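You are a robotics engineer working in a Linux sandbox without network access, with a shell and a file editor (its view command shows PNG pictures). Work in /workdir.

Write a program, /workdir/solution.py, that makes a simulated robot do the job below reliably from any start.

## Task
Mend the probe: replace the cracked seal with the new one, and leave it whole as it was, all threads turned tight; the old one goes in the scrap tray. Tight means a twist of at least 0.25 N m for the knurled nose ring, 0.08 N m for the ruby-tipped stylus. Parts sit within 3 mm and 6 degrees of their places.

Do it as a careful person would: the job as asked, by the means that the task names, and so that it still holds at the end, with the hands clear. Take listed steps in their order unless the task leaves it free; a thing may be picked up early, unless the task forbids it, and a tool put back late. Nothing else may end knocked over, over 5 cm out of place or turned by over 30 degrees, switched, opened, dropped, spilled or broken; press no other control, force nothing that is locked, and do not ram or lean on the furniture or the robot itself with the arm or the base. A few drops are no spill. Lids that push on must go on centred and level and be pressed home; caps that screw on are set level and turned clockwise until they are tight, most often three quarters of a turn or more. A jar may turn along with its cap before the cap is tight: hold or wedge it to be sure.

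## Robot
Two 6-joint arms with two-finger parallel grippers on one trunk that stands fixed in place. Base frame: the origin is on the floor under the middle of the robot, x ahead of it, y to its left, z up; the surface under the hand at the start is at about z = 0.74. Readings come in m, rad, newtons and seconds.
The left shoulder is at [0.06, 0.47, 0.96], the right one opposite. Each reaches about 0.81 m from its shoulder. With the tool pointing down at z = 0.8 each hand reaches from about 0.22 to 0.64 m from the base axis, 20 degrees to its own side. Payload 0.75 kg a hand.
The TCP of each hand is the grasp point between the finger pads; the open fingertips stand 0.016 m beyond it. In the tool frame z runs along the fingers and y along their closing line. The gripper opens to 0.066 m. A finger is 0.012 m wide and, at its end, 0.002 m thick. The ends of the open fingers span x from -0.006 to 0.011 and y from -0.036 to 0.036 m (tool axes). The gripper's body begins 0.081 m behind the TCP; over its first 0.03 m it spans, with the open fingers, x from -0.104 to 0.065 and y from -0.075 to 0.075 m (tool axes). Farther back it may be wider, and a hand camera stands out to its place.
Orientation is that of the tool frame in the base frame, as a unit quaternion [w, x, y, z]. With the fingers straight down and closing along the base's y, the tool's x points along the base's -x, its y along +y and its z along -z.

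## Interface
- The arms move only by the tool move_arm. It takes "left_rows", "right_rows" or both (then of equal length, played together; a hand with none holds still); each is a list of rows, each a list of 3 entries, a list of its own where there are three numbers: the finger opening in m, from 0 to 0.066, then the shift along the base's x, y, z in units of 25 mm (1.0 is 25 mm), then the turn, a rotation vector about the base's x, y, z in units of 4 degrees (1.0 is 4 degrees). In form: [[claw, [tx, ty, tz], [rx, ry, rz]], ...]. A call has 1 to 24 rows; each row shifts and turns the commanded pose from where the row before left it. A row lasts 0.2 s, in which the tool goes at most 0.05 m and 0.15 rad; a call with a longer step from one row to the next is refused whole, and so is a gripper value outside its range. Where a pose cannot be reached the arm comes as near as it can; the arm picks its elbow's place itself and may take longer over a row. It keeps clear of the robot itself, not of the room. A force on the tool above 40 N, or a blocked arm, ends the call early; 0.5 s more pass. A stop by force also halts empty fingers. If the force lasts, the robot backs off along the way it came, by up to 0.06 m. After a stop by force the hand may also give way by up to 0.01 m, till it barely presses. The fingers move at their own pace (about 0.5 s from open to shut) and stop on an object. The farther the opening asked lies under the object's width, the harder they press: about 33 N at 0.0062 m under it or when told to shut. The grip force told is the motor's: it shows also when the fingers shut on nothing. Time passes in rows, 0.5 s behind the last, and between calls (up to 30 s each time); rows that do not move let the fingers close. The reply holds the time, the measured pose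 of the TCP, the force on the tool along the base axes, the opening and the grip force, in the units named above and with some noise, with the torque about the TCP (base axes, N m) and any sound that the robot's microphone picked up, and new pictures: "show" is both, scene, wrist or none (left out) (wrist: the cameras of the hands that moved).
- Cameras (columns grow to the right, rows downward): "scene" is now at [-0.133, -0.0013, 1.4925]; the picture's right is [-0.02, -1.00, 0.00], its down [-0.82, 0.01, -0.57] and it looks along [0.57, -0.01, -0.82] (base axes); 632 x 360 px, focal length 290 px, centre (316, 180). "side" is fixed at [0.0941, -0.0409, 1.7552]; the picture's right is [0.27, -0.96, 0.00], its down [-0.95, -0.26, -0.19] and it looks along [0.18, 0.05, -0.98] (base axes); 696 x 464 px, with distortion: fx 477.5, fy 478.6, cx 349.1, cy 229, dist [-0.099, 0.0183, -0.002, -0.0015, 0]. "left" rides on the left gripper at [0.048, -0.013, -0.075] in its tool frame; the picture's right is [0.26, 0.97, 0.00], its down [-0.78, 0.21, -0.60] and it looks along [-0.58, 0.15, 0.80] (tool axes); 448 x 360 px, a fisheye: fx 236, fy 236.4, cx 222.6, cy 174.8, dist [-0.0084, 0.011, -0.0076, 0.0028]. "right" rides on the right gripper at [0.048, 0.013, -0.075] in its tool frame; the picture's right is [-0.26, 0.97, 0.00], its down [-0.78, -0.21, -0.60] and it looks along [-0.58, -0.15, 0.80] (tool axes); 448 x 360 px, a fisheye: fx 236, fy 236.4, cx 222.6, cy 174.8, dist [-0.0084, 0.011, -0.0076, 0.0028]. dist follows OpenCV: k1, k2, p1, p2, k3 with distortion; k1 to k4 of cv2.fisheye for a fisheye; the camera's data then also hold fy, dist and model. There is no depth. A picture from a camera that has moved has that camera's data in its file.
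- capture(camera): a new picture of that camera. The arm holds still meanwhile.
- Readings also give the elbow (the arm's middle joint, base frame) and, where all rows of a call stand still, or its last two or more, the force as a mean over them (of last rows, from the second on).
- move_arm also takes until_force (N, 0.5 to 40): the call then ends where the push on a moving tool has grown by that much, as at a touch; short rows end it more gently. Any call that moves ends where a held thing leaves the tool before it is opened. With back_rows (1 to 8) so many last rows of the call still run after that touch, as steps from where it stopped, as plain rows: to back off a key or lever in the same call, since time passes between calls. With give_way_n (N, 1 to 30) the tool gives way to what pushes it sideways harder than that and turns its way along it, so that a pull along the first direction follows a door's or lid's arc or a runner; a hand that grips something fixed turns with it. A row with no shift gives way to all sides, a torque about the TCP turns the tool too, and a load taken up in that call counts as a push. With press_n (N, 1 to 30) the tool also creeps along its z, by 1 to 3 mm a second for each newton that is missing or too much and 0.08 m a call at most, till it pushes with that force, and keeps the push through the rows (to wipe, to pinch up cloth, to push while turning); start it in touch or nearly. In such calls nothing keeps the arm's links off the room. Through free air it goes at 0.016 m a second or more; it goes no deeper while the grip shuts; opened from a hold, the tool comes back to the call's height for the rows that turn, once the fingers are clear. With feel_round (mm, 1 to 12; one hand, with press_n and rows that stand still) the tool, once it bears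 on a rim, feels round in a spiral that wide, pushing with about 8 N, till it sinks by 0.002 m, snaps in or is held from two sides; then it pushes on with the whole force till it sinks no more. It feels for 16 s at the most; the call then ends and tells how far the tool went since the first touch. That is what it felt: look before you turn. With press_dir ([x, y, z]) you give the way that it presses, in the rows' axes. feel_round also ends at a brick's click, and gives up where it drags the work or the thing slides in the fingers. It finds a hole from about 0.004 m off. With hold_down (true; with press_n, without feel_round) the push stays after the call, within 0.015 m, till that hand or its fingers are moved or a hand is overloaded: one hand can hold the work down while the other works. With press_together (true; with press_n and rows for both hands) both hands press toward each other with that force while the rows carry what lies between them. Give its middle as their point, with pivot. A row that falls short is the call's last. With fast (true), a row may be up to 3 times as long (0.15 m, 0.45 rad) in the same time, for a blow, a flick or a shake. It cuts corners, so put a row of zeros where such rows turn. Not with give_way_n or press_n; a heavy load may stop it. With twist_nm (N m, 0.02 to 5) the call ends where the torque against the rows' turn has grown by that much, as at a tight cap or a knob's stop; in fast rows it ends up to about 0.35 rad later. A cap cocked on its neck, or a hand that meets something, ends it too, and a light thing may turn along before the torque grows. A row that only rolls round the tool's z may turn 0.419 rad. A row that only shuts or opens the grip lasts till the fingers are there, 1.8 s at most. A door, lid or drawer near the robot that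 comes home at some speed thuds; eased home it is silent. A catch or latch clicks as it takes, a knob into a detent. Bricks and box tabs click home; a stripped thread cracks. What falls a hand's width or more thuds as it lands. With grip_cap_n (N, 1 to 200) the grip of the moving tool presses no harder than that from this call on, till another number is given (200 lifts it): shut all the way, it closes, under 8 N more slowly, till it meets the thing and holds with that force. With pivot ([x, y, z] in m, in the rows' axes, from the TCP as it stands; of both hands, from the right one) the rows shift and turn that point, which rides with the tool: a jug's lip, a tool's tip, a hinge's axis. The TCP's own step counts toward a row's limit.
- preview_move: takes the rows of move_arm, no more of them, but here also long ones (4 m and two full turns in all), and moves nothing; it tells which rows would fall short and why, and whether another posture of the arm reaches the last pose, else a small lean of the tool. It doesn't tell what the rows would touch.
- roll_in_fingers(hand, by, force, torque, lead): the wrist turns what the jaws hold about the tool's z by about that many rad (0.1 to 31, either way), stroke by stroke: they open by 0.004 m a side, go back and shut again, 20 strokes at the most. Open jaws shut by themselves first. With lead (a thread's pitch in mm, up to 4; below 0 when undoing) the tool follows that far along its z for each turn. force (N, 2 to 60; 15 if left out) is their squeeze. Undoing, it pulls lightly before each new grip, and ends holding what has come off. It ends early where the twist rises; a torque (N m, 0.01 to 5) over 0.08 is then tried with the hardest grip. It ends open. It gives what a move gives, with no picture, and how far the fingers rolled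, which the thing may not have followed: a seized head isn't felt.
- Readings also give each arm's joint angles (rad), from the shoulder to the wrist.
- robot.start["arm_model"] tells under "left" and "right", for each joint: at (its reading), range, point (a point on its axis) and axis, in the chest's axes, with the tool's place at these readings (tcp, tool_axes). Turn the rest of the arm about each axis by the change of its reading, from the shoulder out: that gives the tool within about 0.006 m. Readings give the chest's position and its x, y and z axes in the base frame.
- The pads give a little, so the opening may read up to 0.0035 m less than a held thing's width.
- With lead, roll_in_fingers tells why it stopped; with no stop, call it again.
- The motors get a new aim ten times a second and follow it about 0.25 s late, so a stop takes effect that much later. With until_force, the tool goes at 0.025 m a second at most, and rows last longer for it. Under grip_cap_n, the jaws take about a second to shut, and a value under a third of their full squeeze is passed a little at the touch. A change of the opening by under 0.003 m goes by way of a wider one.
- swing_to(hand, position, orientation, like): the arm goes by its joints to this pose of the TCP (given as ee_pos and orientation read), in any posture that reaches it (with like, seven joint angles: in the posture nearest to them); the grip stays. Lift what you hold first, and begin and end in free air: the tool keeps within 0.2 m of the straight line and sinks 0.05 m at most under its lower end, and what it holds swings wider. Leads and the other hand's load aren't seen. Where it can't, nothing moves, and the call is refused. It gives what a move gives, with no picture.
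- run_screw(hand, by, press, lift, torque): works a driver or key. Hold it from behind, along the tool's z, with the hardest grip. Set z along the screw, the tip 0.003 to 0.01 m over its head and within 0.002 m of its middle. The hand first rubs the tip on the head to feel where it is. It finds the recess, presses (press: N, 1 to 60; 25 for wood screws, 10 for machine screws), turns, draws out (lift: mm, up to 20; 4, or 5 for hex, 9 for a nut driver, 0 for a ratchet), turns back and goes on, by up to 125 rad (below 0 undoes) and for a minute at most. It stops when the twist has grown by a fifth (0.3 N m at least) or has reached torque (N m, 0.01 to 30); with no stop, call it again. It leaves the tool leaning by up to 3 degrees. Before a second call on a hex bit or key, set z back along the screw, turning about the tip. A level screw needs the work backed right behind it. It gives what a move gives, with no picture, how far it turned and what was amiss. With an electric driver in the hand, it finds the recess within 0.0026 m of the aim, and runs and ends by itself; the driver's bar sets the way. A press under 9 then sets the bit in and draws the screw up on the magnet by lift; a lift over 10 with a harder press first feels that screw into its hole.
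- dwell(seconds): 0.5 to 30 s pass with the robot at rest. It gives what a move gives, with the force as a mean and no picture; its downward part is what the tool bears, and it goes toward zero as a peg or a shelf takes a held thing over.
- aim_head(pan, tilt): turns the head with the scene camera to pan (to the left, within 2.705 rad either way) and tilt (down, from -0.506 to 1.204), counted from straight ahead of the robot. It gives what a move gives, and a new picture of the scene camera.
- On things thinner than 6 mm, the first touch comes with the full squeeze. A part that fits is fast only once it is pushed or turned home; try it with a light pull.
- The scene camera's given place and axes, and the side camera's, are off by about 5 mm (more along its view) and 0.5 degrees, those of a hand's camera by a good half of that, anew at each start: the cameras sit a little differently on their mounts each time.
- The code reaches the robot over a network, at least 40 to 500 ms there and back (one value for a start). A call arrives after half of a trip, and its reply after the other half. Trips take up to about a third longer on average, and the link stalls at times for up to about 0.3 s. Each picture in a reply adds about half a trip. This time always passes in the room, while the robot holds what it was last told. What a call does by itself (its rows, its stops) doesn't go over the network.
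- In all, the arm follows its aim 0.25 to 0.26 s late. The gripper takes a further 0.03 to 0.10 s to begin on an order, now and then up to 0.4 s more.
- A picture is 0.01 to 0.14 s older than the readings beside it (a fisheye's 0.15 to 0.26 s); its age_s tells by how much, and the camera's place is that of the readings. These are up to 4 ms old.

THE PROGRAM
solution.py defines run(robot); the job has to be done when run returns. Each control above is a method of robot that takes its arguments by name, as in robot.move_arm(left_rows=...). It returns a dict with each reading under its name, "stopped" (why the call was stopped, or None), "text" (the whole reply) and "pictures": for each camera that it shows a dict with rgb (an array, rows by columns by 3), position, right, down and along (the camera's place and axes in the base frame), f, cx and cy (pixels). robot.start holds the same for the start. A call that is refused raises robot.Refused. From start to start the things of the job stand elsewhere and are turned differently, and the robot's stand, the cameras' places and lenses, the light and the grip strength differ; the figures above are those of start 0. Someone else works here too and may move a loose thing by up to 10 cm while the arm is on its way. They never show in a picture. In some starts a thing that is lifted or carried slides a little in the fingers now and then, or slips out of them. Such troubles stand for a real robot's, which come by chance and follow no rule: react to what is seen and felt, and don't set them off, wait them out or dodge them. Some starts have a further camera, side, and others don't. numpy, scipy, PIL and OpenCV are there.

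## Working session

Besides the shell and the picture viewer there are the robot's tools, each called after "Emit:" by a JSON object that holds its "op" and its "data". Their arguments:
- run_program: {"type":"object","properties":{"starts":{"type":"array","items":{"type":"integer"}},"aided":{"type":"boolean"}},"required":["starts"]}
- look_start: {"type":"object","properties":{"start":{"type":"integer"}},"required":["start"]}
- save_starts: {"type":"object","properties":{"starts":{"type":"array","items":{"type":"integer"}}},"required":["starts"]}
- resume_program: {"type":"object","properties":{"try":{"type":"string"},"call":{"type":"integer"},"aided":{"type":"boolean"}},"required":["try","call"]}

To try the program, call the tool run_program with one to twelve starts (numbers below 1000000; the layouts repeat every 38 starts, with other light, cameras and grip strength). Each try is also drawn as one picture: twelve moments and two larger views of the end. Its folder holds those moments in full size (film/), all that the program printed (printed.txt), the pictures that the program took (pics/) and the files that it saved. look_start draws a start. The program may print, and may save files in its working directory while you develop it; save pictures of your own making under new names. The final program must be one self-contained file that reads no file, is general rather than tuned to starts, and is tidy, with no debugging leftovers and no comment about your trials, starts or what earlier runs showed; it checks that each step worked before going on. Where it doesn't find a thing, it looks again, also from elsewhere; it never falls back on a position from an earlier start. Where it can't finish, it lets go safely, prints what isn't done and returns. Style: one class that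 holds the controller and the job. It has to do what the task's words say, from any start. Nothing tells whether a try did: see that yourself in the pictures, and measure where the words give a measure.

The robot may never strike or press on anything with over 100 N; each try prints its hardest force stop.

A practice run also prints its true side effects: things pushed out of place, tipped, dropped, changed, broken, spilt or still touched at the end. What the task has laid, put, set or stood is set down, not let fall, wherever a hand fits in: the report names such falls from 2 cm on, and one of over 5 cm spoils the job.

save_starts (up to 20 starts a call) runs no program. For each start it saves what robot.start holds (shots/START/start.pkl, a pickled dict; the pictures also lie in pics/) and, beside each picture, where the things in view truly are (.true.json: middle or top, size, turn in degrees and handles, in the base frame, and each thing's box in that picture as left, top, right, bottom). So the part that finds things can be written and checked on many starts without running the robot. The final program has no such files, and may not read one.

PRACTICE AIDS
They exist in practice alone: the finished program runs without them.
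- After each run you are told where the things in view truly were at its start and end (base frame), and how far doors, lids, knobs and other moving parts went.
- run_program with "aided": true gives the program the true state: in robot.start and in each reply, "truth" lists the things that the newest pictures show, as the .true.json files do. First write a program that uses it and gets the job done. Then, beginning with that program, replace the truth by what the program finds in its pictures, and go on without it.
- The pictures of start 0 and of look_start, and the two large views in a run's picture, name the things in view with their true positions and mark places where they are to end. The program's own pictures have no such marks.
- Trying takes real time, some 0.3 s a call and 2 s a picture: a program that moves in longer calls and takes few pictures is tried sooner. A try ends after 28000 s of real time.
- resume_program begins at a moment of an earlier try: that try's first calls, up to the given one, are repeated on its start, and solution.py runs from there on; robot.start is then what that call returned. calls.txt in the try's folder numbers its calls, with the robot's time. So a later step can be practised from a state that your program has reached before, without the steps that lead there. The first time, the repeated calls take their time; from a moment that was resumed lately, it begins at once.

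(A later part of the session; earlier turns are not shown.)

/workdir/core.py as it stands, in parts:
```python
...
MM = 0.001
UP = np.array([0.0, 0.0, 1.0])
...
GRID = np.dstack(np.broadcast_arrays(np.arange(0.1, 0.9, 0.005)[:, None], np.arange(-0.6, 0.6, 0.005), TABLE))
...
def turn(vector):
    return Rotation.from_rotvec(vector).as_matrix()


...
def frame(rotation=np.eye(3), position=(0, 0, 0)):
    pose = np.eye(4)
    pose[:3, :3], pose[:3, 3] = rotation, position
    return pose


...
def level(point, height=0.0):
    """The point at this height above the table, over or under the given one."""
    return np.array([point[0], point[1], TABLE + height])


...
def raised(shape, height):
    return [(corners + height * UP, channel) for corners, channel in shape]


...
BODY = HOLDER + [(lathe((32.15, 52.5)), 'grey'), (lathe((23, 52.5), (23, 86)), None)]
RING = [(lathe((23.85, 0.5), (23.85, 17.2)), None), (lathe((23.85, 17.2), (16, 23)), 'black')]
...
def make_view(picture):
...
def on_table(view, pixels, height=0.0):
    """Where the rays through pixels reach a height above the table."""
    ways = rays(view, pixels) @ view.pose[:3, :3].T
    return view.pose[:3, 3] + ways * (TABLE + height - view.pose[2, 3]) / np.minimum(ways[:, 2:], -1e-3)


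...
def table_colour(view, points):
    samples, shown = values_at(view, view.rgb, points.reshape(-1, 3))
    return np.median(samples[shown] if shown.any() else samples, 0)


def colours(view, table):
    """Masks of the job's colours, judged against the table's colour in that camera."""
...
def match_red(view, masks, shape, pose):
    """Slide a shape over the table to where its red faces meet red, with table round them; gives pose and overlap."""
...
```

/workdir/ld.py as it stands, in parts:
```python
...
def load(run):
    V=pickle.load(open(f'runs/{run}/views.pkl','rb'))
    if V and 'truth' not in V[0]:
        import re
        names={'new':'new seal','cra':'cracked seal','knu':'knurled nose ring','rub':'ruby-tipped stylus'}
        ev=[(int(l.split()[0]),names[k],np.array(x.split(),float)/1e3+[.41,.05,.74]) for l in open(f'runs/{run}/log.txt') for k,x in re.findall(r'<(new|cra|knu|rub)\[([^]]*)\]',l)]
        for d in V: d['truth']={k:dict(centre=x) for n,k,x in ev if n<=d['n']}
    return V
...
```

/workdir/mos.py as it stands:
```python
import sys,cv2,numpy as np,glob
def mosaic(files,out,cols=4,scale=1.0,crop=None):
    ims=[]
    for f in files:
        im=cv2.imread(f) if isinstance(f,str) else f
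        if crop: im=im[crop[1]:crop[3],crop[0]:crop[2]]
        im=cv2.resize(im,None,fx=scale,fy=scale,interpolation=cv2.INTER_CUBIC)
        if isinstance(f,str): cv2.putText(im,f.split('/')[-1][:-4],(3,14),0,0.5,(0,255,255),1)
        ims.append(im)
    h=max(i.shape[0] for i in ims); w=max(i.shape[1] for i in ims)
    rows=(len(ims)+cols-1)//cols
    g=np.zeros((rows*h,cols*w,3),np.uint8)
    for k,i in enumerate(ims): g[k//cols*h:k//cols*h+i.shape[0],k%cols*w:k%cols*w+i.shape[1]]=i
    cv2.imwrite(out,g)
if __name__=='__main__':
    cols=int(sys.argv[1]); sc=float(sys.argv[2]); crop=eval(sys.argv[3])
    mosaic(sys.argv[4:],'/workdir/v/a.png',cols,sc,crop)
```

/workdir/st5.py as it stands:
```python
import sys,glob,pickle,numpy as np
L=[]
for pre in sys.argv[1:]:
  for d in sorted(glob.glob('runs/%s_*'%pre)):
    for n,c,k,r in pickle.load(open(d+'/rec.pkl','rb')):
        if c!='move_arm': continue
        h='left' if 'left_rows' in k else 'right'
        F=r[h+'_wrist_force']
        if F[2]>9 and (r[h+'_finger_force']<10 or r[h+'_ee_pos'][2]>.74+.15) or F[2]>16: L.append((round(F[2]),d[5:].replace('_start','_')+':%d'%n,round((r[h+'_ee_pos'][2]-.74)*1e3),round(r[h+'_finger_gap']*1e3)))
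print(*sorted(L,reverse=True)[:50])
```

Emit:
{"op": "run_program", "data": {"starts": [1163,1164,1165,1166,1167,1168,1169,1170,1171,1172,1173,1174], "aided": true}}

```text
start 1163: the program ran to its end; ended at 516 s after 355 calls; force stops 0; side effects: none; picture: runs/044_start1163/film.png
truly, at the start (base frame, m): new seal middle [0.317, -0.017, 0.745], turned 38.0 degrees; knurled nose ring middle [0.41, -0.1, 0.837], turned -90.0 degrees; ruby-tipped stylus middle [0.41, -0.1, 0.876], turned -90.0 degrees; scrap top [0.367, -0.237, 0.744], turned -116.0 degrees; scrap tray middle [0.367, -0.237, 0.754], turned -116.0 degrees; leaflet middle [0.697, -0.159, 0.873], turned -92.0 degrees
truly, at the end (base frame, m): new seal middle [0.41, -0.1, 0.839], turned 10.0 degrees; knurled nose ring middle [0.41, -0.1, 0.837], turned 45.0 degrees; ruby-tipped stylus middle [0.41, -0.1, 0.876], turned 9.0 degrees; cracked seal middle [0.367, -0.237, 0.749], turned -166.0 degrees; scrap top [0.367, -0.237, 0.744], turned -116.0 degrees; scrap tray middle [0.367, -0.237, 0.754], turned -116.0 degrees
The probe is mended.

start 1164: the program ran to its end; ended at 585 s after 409 calls; force stops 0; side effects: none; picture: runs/044_start1164/film.png
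truly, at the start (base frame, m): new seal middle [0.448, 0.185, 0.745], turned -167.0 degrees; knurled nose ring middle [0.41, -0.05, 0.837], turned -90.0 degrees; ruby-tipped stylus middle [0.41, -0.05, 0.876], turned -90.0 degrees; scrap top [0.277, -0.278, 0.744], turned -99.0 degrees; scrap tray middle [0.277, -0.278, 0.754], turned -99.0 degrees; leaflet middle [0.576, -0.104, 0.873], turned -96.0 degrees
truly, at the end (base frame, m): new seal middle [0.41, -0.05, 0.839], turned 108.0 degrees; knurled nose ring middle [0.41, -0.05, 0.837], turned 39.0 degrees; ruby-tipped stylus middle [0.41, -0.05, 0.876], turned 10.0 degrees; cracked seal middle [0.279, -0.276, 0.749], turned -142.0 degrees; scrap top [0.278, -0.277, 0.744], turned -99.0 degrees; scrap tray middle [0.278, -0.277, 0.754], turned -99.0 degrees
The probe is mended.

start 1165: the program ran to its end; ended at 553 s after 389 calls; force stops 0; side effects: none; picture: runs/044_start1165/film.png
truly, at the start (base frame, m): new seal middle [0.456, 0.21, 0.745], turned -70.0 degrees; knurled nose ring middle [0.46, 0.1, 0.837], turned -90.0 degrees; ruby-tipped stylus middle [0.46, 0.1, 0.876], turned -90.0 degrees; scrap top [0.352, -0.114, 0.744], turned -113.0 degrees; scrap tray middle [0.352, -0.114, 0.754], turned -113.0 degrees; leaflet middle [0.676, 0.001, 0.873], turned -74.0 degrees
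truly, at the end (base frame, m): new seal middle [0.46, 0.1, 0.839], turned -179.0 degrees; knurled nose ring middle [0.46, 0.1, 0.837], turned 39.0 degrees; ruby-tipped stylus middle [0.46, 0.1, 0.876], turned 3.0 degrees; cracked seal middle [0.354, -0.112, 0.749], turned 161.0 degrees; scrap top [0.352, -0.114, 0.744], turned -113.0 degrees; bearing block middle [0.33, -0.73, 0.753], turned -82.0 degrees
The probe is mended.

start 1166: the program ran to its end; ended at 549 s after 417 calls; force stops 0; side effects: none; picture: runs/044_start1166/film.png
truly, at the start (base frame, m): new seal middle [0.315, 0.102, 0.745], turned 119.0 degrees; knurled nose ring middle [0.41, 0.05, 0.837], turned -90.0 degrees; ruby-tipped stylus middle [0.41, 0.05, 0.876], turned -90.0 degrees; scrap top [0.286, -0.181, 0.744], turned -84.0 degrees; scrap tray middle [0.286, -0.181, 0.754], turned -84.0 degrees
truly, at the end (base frame, m): new seal middle [0.41, 0.05, 0.839], turned -124.0 degrees; knurled nose ring middle [0.41, 0.05, 0.837], turned 42.0 degrees; ruby-tipped stylus middle [0.41, 0.05, 0.876], turned 4.0 degrees; cracked seal middle [0.285, -0.18, 0.749], turned 75.0 degrees; scrap top [0.286, -0.181, 0.744], turned -84.0 degrees; bearing block middle [0.28, -0.78, 0.753], turned -82.0 degrees
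162 Mishap: the cracked seal went out of sight.
The probe is mended.

start 1167: the program ran to its end; ended at 593 s after 398 calls; force stops 0; side effects: none; picture: runs/044_start1167/film.png
truly, at the start (base frame, m): new seal middle [0.229, 0.119, 0.745], turned -113.0 degrees; knurled nose ring middle [0.41, -0.05, 0.837], turned -90.0 degrees; ruby-tipped stylus middle [0.41, -0.05, 0.876], turned -90.0 degrees; scrap top [0.42, -0.306, 0.744], turned -58.0 degrees; scrap tray middle [0.42, -0.306, 0.754], turned -58.0 degrees
truly, at the end (base frame, m): new seal middle [0.41, -0.05, 0.839], turned -30.0 degrees; knurled nose ring middle [0.41, -0.05, 0.837], turned 37.0 degrees; ruby-tipped stylus middle [0.41, -0.05, 0.876], turned 1.0 degrees; cracked seal middle [0.422, -0.304, 0.749], turned -104.0 degrees; scrap top [0.423, -0.305, 0.744], turned -58.0 degrees; scrap tray middle [0.423, -0.305, 0.754], turned -58.0 degrees
The probe is mended.

start 1168: the program ran to its end; ended at 629 s after 447 calls; force stops 0; side effects: none; picture: runs/044_start1168/film.png
truly, at the start (base frame, m): new seal middle [0.435, 0.089, 0.745], turned 93.0 degrees; knurled nose ring middle [0.41, 0.0, 0.837], turned -90.0 degrees; ruby-tipped stylus middle [0.41, 0.0, 0.876], turned -90.0 degrees; scrap top [0.389, -0.291, 0.744], turned -128.0 degrees; scrap tray middle [0.389, -0.291, 0.754], turned -128.0 degrees
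truly, at the end (base frame, m): new seal middle [0.41, 0.001, 0.839], turned -36.0 degrees; knurled nose ring middle [0.41, 0.0, 0.837], turned 53.0 degrees; ruby-tipped stylus middle [0.41, 0.0, 0.876], turned -3.0 degrees; cracked seal middle [0.39, -0.29, 0.749], turned 149.0 degrees; scrap top [0.392, -0.289, 0.744], turned -128.0 degrees; scrap tray middle [0.392, -0.289, 0.754], turned -128.0 degrees; bearing block middle [0.28, -0.83, 0.753], turned -82.0 degrees
184 Mishap: the cracked seal is not where it was.
The probe is mended.

start 1169: the program ran to its end; ended at 564 s after 409 calls; force stops 0; side effects: none; picture: runs/044_start1169/film.png
truly, at the start (base frame, m): new seal middle [0.359, 0.275, 0.745], turned 35.0 degrees; knurled nose ring middle [0.325, 0.184, 0.837], turned -45.0 degrees; ruby-tipped stylus middle [0.325, 0.184, 0.876], turned -45.0 degrees; scrap top [0.438, -0.105, 0.744], turned -15.0 degrees; leaflet middle [0.494, 0.365, 0.873], turned -41.0 degrees; scrap tray middle [0.438, -0.105, 0.754], turned -15.0 degrees
truly, at the end (base frame, m): new seal middle [0.326, 0.184, 0.839], turned 150.0 degrees; knurled nose ring middle [0.325, 0.184, 0.837], turned 80.0 degrees; ruby-tipped stylus middle [0.325, 0.184, 0.876], turned 57.0 degrees; cracked seal middle [0.439, -0.103, 0.749], turned -51.0 degrees; scrap top [0.44, -0.101, 0.744], turned -15.0 degrees; leaflet middle [0.494, 0.365, 0.873], turned -41.0 degrees
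The probe is mended.

start 1170: the program ran to its end; ended at 523 s after 394 calls; force stops 0; side effects: none; picture: runs/044_start1170/film.png
truly, at the start (base frame, m): new seal middle [0.234, 0.014, 0.745], turned 4.0 degrees; knurled nose ring middle [0.325, 0.184, 0.837], turned -45.0 degrees; ruby-tipped stylus middle [0.325, 0.184, 0.876], turned -45.0 degrees; scrap top [0.444, -0.073, 0.744], turned -46.0 degrees; scrap tray middle [0.444, -0.073, 0.754], turned -46.0 degrees; leaflet middle [0.541, 0.364, 0.873], turned -59.0 degrees
truly, at the end (base frame, m): new seal middle [0.325, 0.184, 0.839], turned 116.0 degrees; knurled nose ring middle [0.325, 0.184, 0.837], turned 88.0 degrees; ruby-tipped stylus middle [0.325, 0.184, 0.876], turned 53.0 degrees; cracked seal middle [0.445, -0.073, 0.749], turned -48.0 degrees; scrap top [0.444, -0.073, 0.744], turned -46.0 degrees; leaflet middle [0.541, 0.364, 0.873], turned -59.0 degrees
163 Mishap: the cracked seal is not where it was.
The probe is mended.

start 1171: the program ran to its end; ended at 546 s after 401 calls; force stops 0; side effects: none; picture: runs/044_start1171/film.png
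truly, at the start (base frame, m): new seal middle [0.276, 0.198, 0.745], turned 134.0 degrees; knurled nose ring middle [0.36, 0.0, 0.837], turned -90.0 degrees; ruby-tipped stylus middle [0.36, 0.0, 0.876], turned -90.0 degrees; scrap top [0.373, -0.158, 0.744], turned -53.0 degrees; scrap tray middle [0.373, -0.158, 0.754], turned -53.0 degrees; leaflet middle [0.617, 0.108, 0.873], turned -91.0 degrees
truly, at the end (base frame, m): new seal middle [0.36, 0.0, 0.839], turned 128.0 degrees; knurled nose ring middle [0.36, 0.0, 0.837], turned 47.0 degrees; ruby-tipped stylus middle [0.36, 0.0, 0.876], turned 12.0 degrees; cracked seal middle [0.376, -0.154, 0.749], turned -179.0 degrees; scrap top [0.375, -0.156, 0.744], turned -53.0 degrees; bearing block middle [0.23, -0.83, 0.753], turned -82.0 degrees
The probe is mended.

start 1172: the program ran to its end; ended at 652 s after 373 calls; force stops 0; side effects: none; picture: runs/044_start1172/film.png
truly, at the start (base frame, m): new seal middle [0.248, -0.059, 0.745], turned -152.0 degrees; knurled nose ring middle [0.41, 0.0, 0.837], turned -90.0 degrees; ruby-tipped stylus middle [0.41, 0.0, 0.876], turned -90.0 degrees; scrap top [0.296, -0.162, 0.744], turned -83.0 degrees; scrap tray middle [0.296, -0.162, 0.754], turned -83.0 degrees; leaflet middle [0.648, -0.032, 0.873], turned -92.0 degrees
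truly, at the end (base frame, m): new seal middle [0.41, 0.0, 0.839], turned -54.0 degrees; knurled nose ring middle [0.41, 0.0, 0.837], turned 57.0 degrees; ruby-tipped stylus middle [0.41, 0.0, 0.876], turned 2.0 degrees; cracked seal middle [0.297, -0.167, 0.749], turned -141.0 degrees; scrap top [0.297, -0.168, 0.744], turned -83.0 degrees
The probe is mended.

start 1173: the program ran to its end; ended at 560 s after 383 calls; force stops 0; side effects: none; picture: runs/044_start1173/film.png
truly, at the start (base frame, m): new seal middle [0.288, 0.223, 0.745], turned 81.0 degrees; knurled nose ring middle [0.36, 0.0, 0.837], turned -90.0 degrees; ruby-tipped stylus middle [0.36, 0.0, 0.876], turned -90.0 degrees; scrap top [0.388, -0.23, 0.744], turned -112.0 degrees; leaflet middle [0.626, 0.093, 0.873], turned -102.0 degrees; scrap tray middle [0.388, -0.23, 0.754], turned -112.0 degrees
truly, at the end (base frame, m): new seal middle [0.36, 0.0, 0.839], turned 68.0 degrees; knurled nose ring middle [0.36, 0.0, 0.837], turned 49.0 degrees; ruby-tipped stylus middle [0.36, 0.0, 0.876], turned 8.0 degrees; cracked seal middle [0.39, -0.23, 0.749], turned 125.0 degrees; scrap top [0.388, -0.23, 0.744], turned -112.0 degrees; scrap tray middle [0.388, -0.23, 0.754], turned -112.0 degrees; bearing block middle [0.23, -0.83, 0.753], turned -82.0 degrees
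The probe is mended.

start 1174: the program ran to its end; ended at 544 s after 409 calls; force stops 0; side effects: none; picture: runs/044_start1174/film.png
truly, at the start (base frame, m): new seal middle [0.332, 0.096, 0.745], turned -16.0 degrees; knurled nose ring middle [0.46, 0.1, 0.837], turned -90.0 degrees; ruby-tipped stylus middle [0.46, 0.1, 0.876], turned -90.0 degrees; scrap top [0.403, -0.059, 0.744], turned -66.0 degrees; scrap tray middle [0.403, -0.059, 0.754], turned -66.0 degrees; leaflet middle [0.645, 0.131, 0.873], turned -94.0 degrees
truly, at the end (base frame, m): new seal middle [0.46, 0.1, 0.839], turned 6.0 degrees; knurled nose ring middle [0.46, 0.1, 0.837], turned 37.0 degrees; ruby-tipped stylus middle [0.46, 0.1, 0.876], turned 8.0 degrees; cracked seal middle [0.403, -0.057, 0.749], turned -134.0 degrees; scrap top [0.404, -0.057, 0.744], turned -66.0 degrees; bearing block middle [0.33, -0.73, 0.753], turned -82.0 degrees
217 Mishap: the new seal went out of sight.
The probe is mended.
```

```bash
cd /workdir && python3 chk.py 044; python3 st4.py 044 | tail -15; python3 st5.py 044 | tail -20
```

```text
044_start1163 | ring b0.15 n19 44@46 36@46 54@45 | ylus b0.10 n17 15@15 16@9 28@9 | F20 fr2 pick3
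044_start1164 | ring b0.14 n16 32@50 47@44 71@39 | ylus b0.11 n17 19@13 21@10 27@10 | F20 fr2 pick4
044_start1165 | ring b0.18 n17 26@48 45@43 60@39 | ylus b0.11 n18 15@2 27@2 25@2 | F22 fr1 pick4
044_start1166 | ring b0.13 n16 32@51 47@46 69@42 | ylus b0.14 n17 6@5 23@4 26@4 | F21 fr1 pick5
044_start1167 | ring b0.15 n16 24@47 36@42 55@37 | ylus b0.11 n18 12@1 16@1 23@1 | F22 fr1 pick4
044_start1168 | ring b0.12 n18 28@63 48@58 70@53 | ylus b0.11 n18 20@-3 24@-3 24@-3 | F31 fr1 pick6
044_start1169 | ring b0.17 n19 20@90 31@85 59@80 | ylus b0.10 n18 14@57 14@57 20@57 | F25 fr4 pick5
044_start1170 | ring b0.14 n17 24@98 38@93 53@88 | ylus b0.08 n18 8@53 19@53 22@53 | F21 fr2 pick5
044_start1171 | ring b0.17 n18 28@56 46@52 58@47 | ylus b0.17 n18 10@12 6@12 19@12 | F29 fr1 pick4
044_start1172 | ring b0.17 n18 34@65 50@60 65@57 | ylus b0.14 n18 14@1 9@2 20@1 | F32 fr1 pick3
044_start1173 | ring b0.13 n18 32@57 51@53 64@49 | ylus b0.13 n15 12@14 11@9 26@8 | F31 fr1 pick4
044_start1174 | ring b0.14 n18 26@45 43@41 55@37 | ylus b0.10 n17 17@8 20@8 27@8 | F23 fr1 pick5
0.568 044_start1172 72 stylus 2.3 1.0 [-3.8 -7.8  6.4]
0.569 044_start1164 145 nose ring 0.9 1.0 [-3.7 -7.6  5.9]
0.573 044_start1168 172 cracked seal 2.5 2.0 [-0.3  1.5  7.4]
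0.586 044_start1173 155 cracked seal -0.1 2.0 [ 2.5 -5.9  4.1]
0.587 044_start1171 169 cracked seal -0.2 0.0 [  4.6 -14.4   6.2]
est foot [-1.2 -0.2  1.9  7.8  9.8] true [0.  0.  1.  4.  7.1 8. ]
0.38 044_start1168 215 cracked seal 9.8 8.0 [-2.  -0.3  9.8]
0.555 044_start1170 197 cracked seal 8.5 6.0 [-7.5 -6.7  6.8]
0.289 044_start1164 178 cracked seal 4.1 4.0 [2.5 0.9 5.6]
0.369 044_start1166 211 cracked seal 7.2 4.0 [-3.3 -3.4  9.1]
0.386 044_start1172 154 cracked seal 3.6 4.0 [2.1 3.8 7.6]
0.39 044_start1163 154 cracked seal 5.0 4.0 [-2.  -2.6  7.2]
0.401 044_start1167 161 cracked seal 5.6 4.0 [0.2 0.  6.2]
0.411 044_start1173 194 cracked seal 6.4 4.0 [ 0.1 -1.3  7.9]
0.066 156 xy [1.1 2.1 3.4 3.8] z [-7.7 -4.6 -0.3  2.8  8. ]
(13, '044_1169:220', 17, 47) (9, '044_1167:196', 19, 46)
```

```bash
cd /workdir && ./l 044_start1166 150 175 200; echo; ./l 044_start1174 205 222 200
```

```text
150 PART cracked seal [-135.6 -20.5 2.6] 0.84/56 0.62/53 0.66/53 .. 0.89/57
150 >> pick_up cracked seal right
150 >> find cracked seal
151 l p[-134.9 -22.3 166.7] [-0.2 0.4] q0.05 46.2 F[1 0 -4] T-0.1 
152 l p[-147. -0.4 173.9] [-0.1 -0.2] q0.04 46.2 F[4 -9 -1] T0.06 
153 l p[-147.3 0.3 173.5] [-0.1 -0.2] q0.04 66.0 F[5 -10 0] T0.08 
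154 PART cracked seal [-136.7 -20.5 0.4] 0.88/32 0.88/32 0.88/32 .. 0.88/32
155 l p[-147.3 0.4 173.6] [-0.1 -0.2] q0.04 66.0 F[5 -9 -1] T0.1 
156 l p[-194.9 445.5 318.5] [0.9 0.3] q0.02 66.0 F[1 -1 -5] T0.07 
157 r p[-134.8 -23.2 159.4] [-0.5 -0.5] q-0.20 51.9 F[-6 -13 -1] T-0.09 
158 r p[-134.2 -17.5 170.6] [-0.1 -0.1] q-0.21 51.9 F[-7 -14 -2] T-0.13 
159 PART cracked seal [-135.8 -20.5 2.] 0.85/34 0.82/34 0.85/34 .. 0.85/34
160 r p[-135.5 -18.2 72.4] [0.3 0.5] q-0.24 51.9 F[2 1 3] T-0.09 
161 r p[-135.7 -17.5 65.3] [-0.2 -0.2] q-0.24 51.9 F[-6 -13 2] T0.14 <cra[-197 51 5] y-115 t0>
162 PART False cracked seal [-135.8 -20.5 2.] 0.00/59 0.09/58 0.11/62 .. 0.11/62
162 MISHAP the cracked seal went out of sight
162 >> recover
163 r p[-134.2 -13.3 166.2] [-0.4 -0.3] q-0.21 51.9 F[0 0 -5] T0.12 
163 >> scrap cracked seal
163 >> find cracked seal
164 r p[-143.4 -43.1 174.6] [-0. 0.2] q-0.05 51.9 F[7 14 0] T0.11 
165 r p[-143.4 -43.2 175.5] [0.2 0.2] q-0.04 66.0 F[4 9 -1] T0.09 
166 PART False cracked seal [-135.8 -20.5 2.] 0.38/13 0.12/32 1.00/10 .. 1.00/10
167 r p[-143.3 -43.1 175.5] [0.2 0.3] q-0.04 66.0 F[7 12 1] T0.14 
168 r p[-197.9 -545.2 323.7] [1. -0.2] q-0.12 66.0 F[-3 2 -4] T-0.1 
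169 aim_ r {pan: 0.0, : 0.95} p[-198.1 -545.2 324.3] tilt[1. -0.2] q-0.12 66.0 F[-2 3 -5] T-0.16 
170 l p[-59.8 59. 164.7] [-0.8 0.5] q0.04 66.0 F[-5 6 -1] T0.12 
171 l p[-59.3 58.4 164.9] [-0.7 0.5] q0.04 66.0 F[-5 6 -1] T0.07 
172 PART False cracked seal [-135.8 -20.5 2.] 0.06/32 0.10/31 0.09/32 .. 0.10/31
173 l p[-175.4 -0.1 168.7] [-0.2 0.4] q0.02 66.0 F[2 -6 -3] T0.09 
174 l p[-175.5 -0. 168.8] [-0.2 0.4] q0.02 66.0 F[1 -8 -3] T0.06 
175 PART cracked seal [-199.5 49.7 1.4] 0.89/35 0.00/32 0.89/35 .. 0.89/35

205 r p[-54.9 -160. 65.8] [-0. -0.1] q0.38 46.1 F[0 1 -5] T0.11 
206 PART cracked seal [-50.9 -159. -9.5] 0.77/52 0.71/55 0.77/52 .. 0.77/52
207 LIES_IN_TRAY .. 
207 >> refit new seal
207 >> pick_up new seal left
207 >> find new seal
208 r p[-51.7 -156. 168.7] [-0.1 -0.1] q0.38 46.1 F[0 0 -5] T0.11 
209 r p[-50.6 -156.1 171.1] [0.2 -0.] q0.06 46.1 F[-2 -1 -4] T-0.09 
210 r p[-256.7 -603. 326.5] [1.4 -0.4] q-0.03 46.1 F[0 2 -5] T-0.15 
211 l p[-143.1 24.1 163.1] [-0.7 1.1] q-0.01 65.9 F[-5 9 0] T0.07 
212 l p[-142.6 22.8 162.9] [-0.4 0.7] q-0.01 65.9 F[-5 7 0] T0.06 
213 PART new seal [-126. -5.6 -5.] 1.00/31 1.00/31 1.00/31 .. 1.00/32
214 l p[-122.5 -7.8 169.8] [-0.1 0.3] q-0.01 51.8 F[-5 8 -2] T-0.14 
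215 PART new seal [-127.8 -4.8 -3.1] 1.00/32 1.00/32 1.00/32 .. 1.00/32
216 l p[-125.2 -8.3 64.9] [0.1 0.1] q-0.00 51.8 F[1 -1 3] T-0.04 <new[-129 -10 5] y-16 t0>
217 truth <new[-138 -89 5] y-20 t0>
217 PART False new seal [-127.8 -4.8 -3.1] 0.00/54 0.00/55 0.00/57 .. 0.00/57
217 MISHAP the new seal went out of sight
217 >> recover
218 l p[-124. -11.3 166.] [-0.1 0.2] q-0.01 51.8 F[0 0 -5] T0.08 
218 >> refit new seal
218 >> pick_up new seal left
218 >> find new seal
219 l p[-142.9 13.2 173.9] [0.2 -0.5] q-0.01 51.8 F[7 -9 0] T-0.06 
220 l p[-143.5 14. 173.8] [0.2 -0.5] q-0.00 65.9 F[5 -6 -1] T-0.1 
221 PART new seal [-135.6 -92.7 -1.4] 0.87/15 0.00/31 0.87/15 .. 0.87/15
222 l p[-136.2 -93. 165.7] [-0.3 0.7] q-0.19 51.8 F[-7 13 -2] T0.1 
```

Emit:
{"op": "run_program", "data": {"starts": [1175,1176,1177,1178,1161,1179,1180,1181,1182,1183,1184,1185], "aided": true}}

```text
start 1175: the program ran to its end; ended at 565 s after 394 calls; force stops 0; side effects: none; picture: runs/045_start1175/film.png
truly, at the start (base frame, m): new seal middle [0.418, 0.046, 0.745], turned -132.0 degrees; knurled nose ring middle [0.41, -0.05, 0.837], turned -90.0 degrees; ruby-tipped stylus middle [0.41, -0.05, 0.876], turned -90.0 degrees; scrap top [0.408, -0.284, 0.744], turned -53.0 degrees; scrap tray middle [0.408, -0.284, 0.754], turned -53.0 degrees; leaflet middle [0.647, 0.063, 0.873], turned -104.0 degrees
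truly, at the end (base frame, m): new seal middle [0.41, -0.05, 0.839], turned 28.0 degrees; knurled nose ring middle [0.41, -0.05, 0.837], turned 52.0 degrees; ruby-tipped stylus middle [0.41, -0.05, 0.876], turned 8.0 degrees; cracked seal middle [0.407, -0.281, 0.749], turned -102.0 degrees; scrap top [0.408, -0.281, 0.744], turned -53.0 degrees; scrap tray middle [0.408, -0.281, 0.754], turned -53.0 degrees
The probe is mended.

start 1176: the program ran to its end; ended at 563 s after 392 calls; force stops 0; side effects: none; picture: runs/045_start1176/film.png
truly, at the start (base frame, m): new seal middle [0.302, 0.107, 0.745], turned 5.0 degrees; knurled nose ring middle [0.46, 0.1, 0.837], turned -90.0 degrees; ruby-tipped stylus middle [0.46, 0.1, 0.876], turned -90.0 degrees; scrap top [0.402, -0.119, 0.744], turned -61.0 degrees; scrap tray middle [0.402, -0.119, 0.754], turned -61.0 degrees
truly, at the end (base frame, m): new seal middle [0.46, 0.1, 0.839], turned 16.0 degrees; knurled nose ring middle [0.46, 0.1, 0.837], turned 43.0 degrees; ruby-tipped stylus middle [0.46, 0.1, 0.876], turned 11.0 degrees; cracked seal middle [0.404, -0.118, 0.749], turned -158.0 degrees; scrap top [0.403, -0.117, 0.744], turned -61.0 degrees; bearing block middle [0.33, -0.73, 0.753], turned -82.0 degrees
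The probe is mended.

start 1177: the program ran to its end; ended at 660 s after 457 calls; force stops 0; side effects: none; picture: runs/045_start1177/film.png
truly, at the start (base frame, m): new seal middle [0.382, 0.106, 0.745], turned 43.0 degrees; knurled nose ring middle [0.36, 0.0, 0.837], turned -90.0 degrees; ruby-tipped stylus middle [0.36, 0.0, 0.876], turned -90.0 degrees; scrap top [0.27, -0.25, 0.744], turned -100.0 degrees; scrap tray middle [0.27, -0.25, 0.754], turned -100.0 degrees; leaflet middle [0.62, 0.056, 0.873], turned -87.0 degrees
truly, at the end (base frame, m): new seal middle [0.36, 0.0, 0.839], turned -74.0 degrees; knurled nose ring middle [0.36, 0.0, 0.837], turned 110.0 degrees; ruby-tipped stylus middle [0.36, 0.0, 0.876], turned 20.0 degrees; cracked seal middle [0.272, -0.249, 0.749], turned 70.0 degrees; scrap top [0.27, -0.25, 0.744], turned -100.0 degrees; scrap tray middle [0.27, -0.25, 0.754], turned -100.0 degrees; bearing block middle [0.23, -0.83, 0.753], turned -82.0 degrees
274 Mishap: the nose ring sits askew in the fingers.
The probe is mended.

start 1178: the program ran to its end; ended at 601 s after 397 calls; force stops 0; side effects: none; picture: runs/045_start1178/film.png
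truly, at the start (base frame, m): new seal middle [0.358, 0.166, 0.745], turned -85.0 degrees; knurled nose ring middle [0.41, 0.05, 0.837], turned -90.0 degrees; ruby-tipped stylus middle [0.41, 0.05, 0.876], turned -90.0 degrees; scrap top [0.261, -0.204, 0.744], turned -116.0 degrees; scrap tray middle [0.261, -0.204, 0.754], turned -116.0 degrees; leaflet middle [0.623, -0.042, 0.873], turned -96.0 degrees
truly, at the end (base frame, m): new seal middle [0.41, 0.05, 0.839], turned -140.0 degrees; knurled nose ring middle [0.41, 0.05, 0.837], turned 41.0 degrees; ruby-tipped stylus middle [0.41, 0.05, 0.876], turned 1.0 degrees; cracked seal middle [0.26, -0.204, 0.749], turned 165.0 degrees; scrap top [0.261, -0.204, 0.744], turned -116.0 degrees; bearing block middle [0.28, -0.78, 0.753], turned -82.0 degrees; scrap tray middle [0.261, -0.204, 0.754], turned -116.0 degrees
The probe is mended.

start 1161: the program ran to its end; ended at 612 s after 441 calls; force stops 0; side effects: none; picture: runs/045_start1161/film.png
truly, at the start (base frame, m): new seal middle [0.447, -0.023, 0.745], turned 47.0 degrees; knurled nose ring middle [0.41, 0.05, 0.837], turned -90.0 degrees; ruby-tipped stylus middle [0.41, 0.05, 0.876], turned -90.0 degrees; scrap top [0.388, -0.143, 0.744], turned -79.0 degrees; scrap tray middle [0.388, -0.143, 0.754], turned -79.0 degrees; leaflet middle [0.655, 0.032, 0.873], turned -85.0 degrees
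truly, at the end (base frame, m): new seal middle [0.41, 0.05, 0.839], turned -158.0 degrees; knurled nose ring middle [0.41, 0.05, 0.837], turned 43.0 degrees; ruby-tipped stylus middle [0.41, 0.05, 0.876], turned -1.0 degrees; cracked seal middle [0.39, -0.141, 0.749], turned -115.0 degrees; scrap top [0.39, -0.141, 0.744], turned -79.0 degrees; bearing block middle [0.28, -0.78, 0.753], turned -82.0 degrees
The probe is mended.

start 1179: the program ran to its end; ended at 637 s after 392 calls; force stops 0; side effects: none; picture: runs/045_start1179/film.png
truly, at the start (base frame, m): new seal middle [0.326, 0.215, 0.745], turned -156.0 degrees; knurled nose ring middle [0.41, 0.05, 0.837], turned -90.0 degrees; ruby-tipped stylus middle [0.41, 0.05, 0.876], turned -90.0 degrees; scrap top [0.432, -0.242, 0.744], turned -66.0 degrees; leaflet middle [0.552, 0.184, 0.873], turned -89.0 degrees; scrap tray middle [0.432, -0.242, 0.754], turned -66.0 degrees
truly, at the end (base frame, m): new seal middle [0.41, 0.05, 0.839], turned -162.0 degrees; knurled nose ring middle [0.41, 0.05, 0.837], turned 47.0 degrees; ruby-tipped stylus middle [0.41, 0.05, 0.876], turned -2.0 degrees; cracked seal middle [0.433, -0.241, 0.749], turned -147.0 degrees; scrap top [0.433, -0.242, 0.744], turned -66.0 degrees; bearing block middle [0.28, -0.78, 0.753], turned -82.0 degrees
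The probe is mended.

start 1180: the program ran to its end; ended at 566 s after 426 calls; force stops 0; side effects: none; picture: runs/045_start1180/film.png
truly, at the start (base frame, m): new seal middle [0.57, 0.004, 0.745], turned 36.0 degrees; knurled nose ring middle [0.46, 0.1, 0.837], turned -90.0 degrees; ruby-tipped stylus middle [0.46, 0.1, 0.876], turned -90.0 degrees; scrap top [0.365, -0.046, 0.744], turned -54.0 degrees; scrap tray middle [0.365, -0.046, 0.754], turned -54.0 degrees
truly, at the end (base frame, m): new seal middle [0.46, 0.1, 0.839], turned 132.0 degrees; knurled nose ring middle [0.46, 0.1, 0.837], turned 42.0 degrees; ruby-tipped stylus middle [0.46, 0.1, 0.876], turned 9.0 degrees; cracked seal middle [0.365, -0.045, 0.749], turned -180.0 degrees; scrap top [0.363, -0.047, 0.744], turned -53.0 degrees; bearing block middle [0.33, -0.73, 0.753], turned -82.0 degrees; flanged bush middle [0.43, -0.75, 0.755], turned -90.0 degrees
The probe is mended.

start 1181: the program ran to its end; ended at 182 s after 90 calls; force stops 0; side effects: none; picture: runs/045_start1181/film.png
truly, at the start (base frame, m): new seal middle [0.363, 0.283, 0.745], turned 21.0 degrees; knurled nose ring middle [0.41, 0.15, 0.837], turned -90.0 degrees; ruby-tipped stylus middle [0.41, 0.15, 0.876], turned -90.0 degrees; scrap top [0.305, -0.147, 0.744], turned -116.0 degrees; scrap tray middle [0.305, -0.147, 0.754], turned -116.0 degrees; leaflet middle [0.666, 0.154, 0.873], turned -102.0 degrees
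truly, at the end (base frame, m): new seal middle [0.363, 0.283, 0.745], turned 21.0 degrees; knurled nose ring middle [0.41, 0.15, 0.837], turned -90.0 degrees; ruby-tipped stylus middle [0.41, 0.15, 0.876], turned -90.0 degrees; scrap top [0.305, -0.147, 0.744], turned -116.0 degrees; bearing block middle [0.28, -0.68, 0.753], turned -82.0 degrees; flanged bush middle [0.38, -0.7, 0.755], turned -90.0 degrees; spacer box middle [0.48, -0.68, 0.755], turned -96.0 degrees
12 Mishap: the left camera does not find the probe.
23 Mishap: the left camera does not find the probe.
34 Mishap: the left camera does not find the probe.
45 Mishap: the left camera does not find the probe.
55 Mishap: the left camera does not find the probe.
66 Mishap: the left camera does not find the probe.
77 Mishap: the left camera does not find the probe.
88 Mishap: the left camera does not find the probe.
Not done: find the probe; take the stylus off; take the nose ring off; take the cracked seal off; put the cracked seal in the scrap tray; fit the new seal; screw the nose ring tight; screw the stylus tight.

start 1182: the program ran to its end; ended at 700 s after 404 calls; force stops 0; side effects: none; picture: runs/045_start1182/film.png
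truly, at the start (base frame, m): new seal middle [0.439, 0.152, 0.745], turned -160.0 degrees; knurled nose ring middle [0.41, 0.05, 0.837], turned -90.0 degrees; ruby-tipped stylus middle [0.41, 0.05, 0.876], turned -90.0 degrees; scrap top [0.363, -0.25, 0.744], turned -77.0 degrees; scrap tray middle [0.363, -0.25, 0.754], turned -77.0 degrees
truly, at the end (base frame, m): new seal middle [0.41, 0.05, 0.839], turned 79.0 degrees; knurled nose ring middle [0.41, 0.05, 0.837], turned 60.0 degrees; ruby-tipped stylus middle [0.41, 0.05, 0.876], turned -2.0 degrees; cracked seal middle [0.364, -0.25, 0.749], turned -150.0 degrees; scrap top [0.363, -0.249, 0.744], turned -77.0 degrees; bearing block middle [0.28, -0.78, 0.753], turned -82.0 degrees; scrap tray middle [0.363, -0.249, 0.754], turned -77.0 degrees
The probe is mended.

start 1183: the program ran to its end; ended at 653 s after 392 calls; force stops 0; side effects: none; picture: runs/045_start1183/film.png
truly, at the start (base frame, m): new seal middle [0.301, 0.105, 0.745], turned 137.0 degrees; knurled nose ring middle [0.46, 0.1, 0.837], turned -90.0 degrees; ruby-tipped stylus middle [0.46, 0.1, 0.876], turned -90.0 degrees; scrap top [0.419, -0.2, 0.744], turned -103.0 degrees; scrap tray middle [0.419, -0.2, 0.754], turned -103.0 degrees; leaflet middle [0.635, 0.046, 0.873], turned -91.0 degrees
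truly, at the end (base frame, m): new seal middle [0.46, 0.1, 0.839], turned 149.0 degrees; knurled nose ring middle [0.46, 0.1, 0.837], turned 38.0 degrees; ruby-tipped stylus middle [0.46, 0.1, 0.876], turned 2.0 degrees; cracked seal middle [0.421, -0.2, 0.749], turned -175.0 degrees; scrap top [0.419, -0.2, 0.744], turned -103.0 degrees; bearing block middle [0.33, -0.73, 0.753], turned -82.0 degrees; flanged bush middle [0.43, -0.75, 0.755], turned -90.0 degrees
The probe is mended.

start 1184: the program ran to its end; ended at 577 s after 403 calls; force stops 0; side effects: none; picture: runs/045_start1184/film.png
truly, at the start (base frame, m): new seal middle [0.273, 0.03, 0.745], turned -141.0 degrees; knurled nose ring middle [0.396, 0.184, 0.837], turned -45.0 degrees; ruby-tipped stylus middle [0.396, 0.184, 0.876], turned -45.0 degrees; scrap top [0.508, -0.084, 0.744], turned -81.0 degrees; leaflet middle [0.58, 0.312, 0.873], turned -39.0 degrees; scrap tray middle [0.508, -0.084, 0.754], turned -81.0 degrees
truly, at the end (base frame, m): new seal middle [0.396, 0.184, 0.839], turned -117.0 degrees; knurled nose ring middle [0.396, 0.184, 0.837], turned 92.0 degrees; ruby-tipped stylus middle [0.396, 0.184, 0.876], turned 54.0 degrees; cracked seal middle [0.509, -0.083, 0.749], turned -63.0 degrees; scrap top [0.508, -0.083, 0.744], turned -81.0 degrees; leaflet middle [0.58, 0.312, 0.873], turned -39.0 degrees
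The probe is mended.

start 1185: the program ran to its end; ended at 533 s after 407 calls; force stops 0; side effects: none; picture: runs/045_start1185/film.png
truly, at the start (base frame, m): new seal middle [0.274, -0.04, 0.745], turned 75.0 degrees; knurled nose ring middle [0.36, 0.05, 0.837], turned -90.0 degrees; ruby-tipped stylus middle [0.36, 0.05, 0.876], turned -90.0 degrees; scrap top [0.273, -0.219, 0.744], turned -127.0 degrees; scrap tray middle [0.273, -0.219, 0.754], turned -127.0 degrees; leaflet middle [0.598, -0.069, 0.873], turned -101.0 degrees
truly, at the end (base frame, m): new seal middle [0.36, 0.05, 0.839], turned 107.0 degrees; knurled nose ring middle [0.36, 0.05, 0.837], turned 140.0 degrees; ruby-tipped stylus middle [0.36, 0.05, 0.876], turned 20.0 degrees; cracked seal middle [0.272, -0.22, 0.749], turned 179.0 degrees; scrap top [0.273, -0.219, 0.744], turned -127.0 degrees; bearing block middle [0.23, -0.78, 0.753], turned -82.0 degrees; scrap tray middle [0.273, -0.219, 0.754], turned -127.0 degrees; flanged bush middle [0.33, -0.8, 0.755], turned -90.0 degrees
The probe is mended.
```

```bash
cd /workdir && python3 chk.py 045; ./l 045_start1181 0 24 260
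```

```text
045_start1161 | ring b0.13 n17 31@53 50@47 62@43 | ylus b0.08 n18 13@-1 26@-1 24@-1 | F23 fr1 pick5
045_start1175 | ring b0.18 n18 28@60 40@55 55@52 | ylus b0.15 n17 11@13 13@8 26@8 | F27 fr1 pick4
045_start1176 | ring b0.12 n17 33@49 33@48 54@43 | ylus b0.12 n16 10@11 11@11 25@11 | F22 fr1 pick4
045_start1177 | ring b0.17 n16 29@118 48@114 62@110 | ylus b0.12 n17 7@20 14@20 28@20 | F24 fr0 pick5
045_start1178 | ring b0.17 n16 26@49 38@46 61@41 | ylus b0.14 n18 17@1 25@1 19@1 | F22 fr2 pick4
045_start1179 | ring b0.15 n16 19@58 31@52 52@47 | ylus b0.14 n17 9@3 15@-2 28@-3 | F24 fr1 pick4
045_start1180 | ring b0.15 n17 26@51 52@46 62@42 | ylus b0.12 n16 11@9 12@9 28@9 | F25 fr2 pick5
045_start1181 | F23 fr0 pick0
045_start1182 | ring b0.14 n17 12@66 32@64 55@60 | ylus b0.11 n17 12@-2 16@-2 29@-2 | F28 fr2 pick4
045_start1183 | ring b0.14 n17 32@47 47@42 66@38 | ylus b0.12 n17 2@2 16@2 28@2 | F19 fr2 pick4
045_start1184 | ring b0.14 n18 26@101 50@97 66@92 | ylus b0.13 n14 11@62 15@57 25@54 | F21 fr1 pick4
045_start1185 | ring b0.15 n16 33@149 44@144 62@140 | ylus b0.11 n18 16@20 17@20 25@20 | F24 fr1 pick4
0 <new[-47 133 5] y21 t0> <knu[0 0 97] y-90 t0> <rub[0 0 136] y-90 t0> <scr[-105 -297 14] y-116 t0> <lea[256 4 133] y-102 t0>
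1 l p[337.5 246.7 1077.8] [-1. 0.7] q0.01 66.0 F[-2 1 -1] T0.08 
2 l p[218.5 502.3 1056.6] [1. 0.4] q-0.02 66.0 F[4 1 4] T0.13 
3 r p[286.4 -15.5 1048.3] [-0.8 -1.5] q0.01 66.0 F[-7 -12 -7] T-0.08 
4 r p[221.6 -500.9 1063.4] [1.6 -0.1] q-0.02 66.0 F[4 0 4] T-0.12 
5 aim_ r {pan: 0, : 0.95} p[221.3 -501.1 1063.3] tilt[1.6 -0.1] q-0.02 66.0 F[4 1 3] T-0.12 
5 >> calibrate left
6 l p[-259.7 1243.2 214.6] [-0.4 1.] q0.00 66.0 F[-3 18 -4] T0.13 
8 PROBE False bias [0. 0. 0.] [0. 0. 0.] 0.31/13 0.69/16 0.69/13 .. 0.71/14
9 l p[-260.1 1234.9 229.4] [0.7 -1.7] q0.48 66.0 F[3 -10 4] T-0.1 
10 PROBE False bias [0. 0. 0.] [0. 0. 0.] 0.00/40 0.27/37 0.32/38 .. 0.32/38
11 l p[-263.8 1240.5 220.5] [-0.3 0.2] q-0.50 66.0 F[1 -6 -2] T0.1 
12 PROBE False bias [0. 0. 0.] [0. 0. 0.] 0.29/14 0.64/14 0.69/13 .. 0.83/12
12 MISHAP the left camera does not find the probe
12 >> recover
13 l p[-263.9 1240.5 221.1] [-0.4 0.3] q-0.02 66.0 F[2 -5 -2] T-0.11 
14 l p[-215.3 1814.8 325.] [1.2 0.6] q0.05 66.0 F[-3 -2 -5] T0.1 
15 aim_ r {pan: 0, : 0.95} p[-217.6 817.6 321.8] tilt[1.3 0.] q-0.02 66.0 F[2 0 1] T-0.08 
15 >> calibrate left
16 l p[-257.3 1239.6 209.4] [-0.3 0.9] q-0.00 66.0 F[-3 16 -4] T0.11 
17 l p[-255.6 1231.9 219.] [-0.1 -0.2] q-0.00 66.0 F[2 -6 3] T0.17 
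19 PROBE False bias [0. 0. 0.] [0. 0. 0.] 0.38/16 0.52/21 0.52/21 .. 0.56/18
20 l p[-254.5 1234.7 217.6] [0.1 0.3] q0.49 66.0 F[3 -21 3] T-0.09 
21 PROBE False bias [0. 0. 0.] [0. 0. 0.] 0.00/45 0.18/39 0.31/39 .. 0.31/39
22 l p[-256.2 1236.6 218.6] [0.2 0.3] q-0.50 66.0 F[5 -21 3] T0.09 
23 PROBE False bias [0. 0. 0.] [0. 0. 0.] 0.36/14 0.67/15 0.60/15 .. 0.83/12
23 MISHAP the left camera does not find the probe
23 >> recover
24 l p[-257.2 1237.6 218.8] [0.2 0.3] q-0.02 66.0 F[5 -21 3] T-0.1 
```

```bash
cd /workdir && grep -n ">> " runs/045_start1185/log.txt | tail -14; cat vw.py | head -40
```

```text
242:205 >> find new seal
268:230 >> set_on new seal
294:251 >> refit nose ring
295:251 >> pick_up nose ring left
296:251 >> find nose ring
311:265 >> set_on nose ring
333:283 >> tighten nose ring
376:324 >> refit stylus
377:324 >> pick_up stylus left
378:324 >> find stylus
396:341 >> set_on stylus
421:360 >> tighten stylus
468:405 >> let_go
469:405 >> recover
import sys,pickle,numpy as np,cv2
from mos import mosaic
def show(run,ns=None,cols=4,scale=1.0,crop=None,out='v/a.png'):
    V=pickle.load(open(f'runs/{run}/views.pkl','rb')); ims=[]
    for v in V:
        if ns and v['n'] not in ns: continue
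        im=v['rgb'][...,::-1].copy()
        if crop: im=im[crop[1]:crop[3],crop[0]:crop[2]]
        im=cv2.resize(im,None,fx=scale,fy=scale,interpolation=cv2.INTER_CUBIC)
        cv2.putText(im,'%d%s'%(v['n'],v['hand'][0]),(3,14),0,0.5,(0,255,255),1); ims.append(im)
    mosaic(ims,out,cols)
if __name__=='__main__':
    a=sys.argv
    show(a[1],eval(a[2]) if len(a)>2 else None,int(a[3]) if len(a)>3 else 4,float(a[4]) if len(a)>4 else 1,eval(a[5]) if len(a)>5 else None)
```

```bash
cd /workdir && cat > t1.py <<'E'
import pickle,cv2,numpy as np,sys
from core import *
pic,known=pickle.load(open('runs/045_start1181/scene5.pkl','rb'))
view=make_view(pic); masks=colours(view,table_colour(view,GRID[32:80,100:180]))
shape=BODY+raised(RING,0.086)
_, _, stats, middles = cv2.connectedComponentsWithStats(masks['red'].astype(np.uint8))
for place,st in zip(on_table(view, middles[1:][stats[1:, 4] > 100], 25 * MM),stats[1:][stats[1:,4]>100]):
    r=max((match_red(view,masks,shape,match_red(view, masks, shape, frame(turn(yaw * UP), level(place)))[0]) for yaw in np.radians(np.arange(0,180,5))),key=lambda m:m[1])
    print(place.round(3),st,r[0][:3,3].round(3),r[1])
im=np.array(pic['rgb'])[...,::-1]; m=np.dstack([masks['table']*80,masks['table']*80,masks['red']*255]).astype(np.uint8)
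cv2.imwrite('v/a.png',cv2.resize(np.vstack([im,m]),None,fx=1.5,fy=1.5))
E
python3 t1.py
```

```text
[0.893 0.361 0.765] [236  95  23  15 211] [0.911 0.445 0.74 ] 0.2053571492433548
[0.629 0.042 0.765] [294 129  27  19 206] [0.441 0.159 0.74 ] 0.3619047701358795
[0.619 0.177 0.765] [269 134  17  11 105] [0.417 0.157 0.74 ] 0.8554216623306274
[ 0.44  -1.264  0.765] [615 160  17  24 299] [ 0.435 -1.318  0.74 ] 0.949404776096344
[0.401 0.15  0.765] [262 164  33  23 388] [0.422 0.157 0.74 ] 0.8726415038108826
[ 0.309 -0.146  0.765] [337 183  36  31 714] [ 0.327 -0.152  0.74 ] 0.5747599601745605
```

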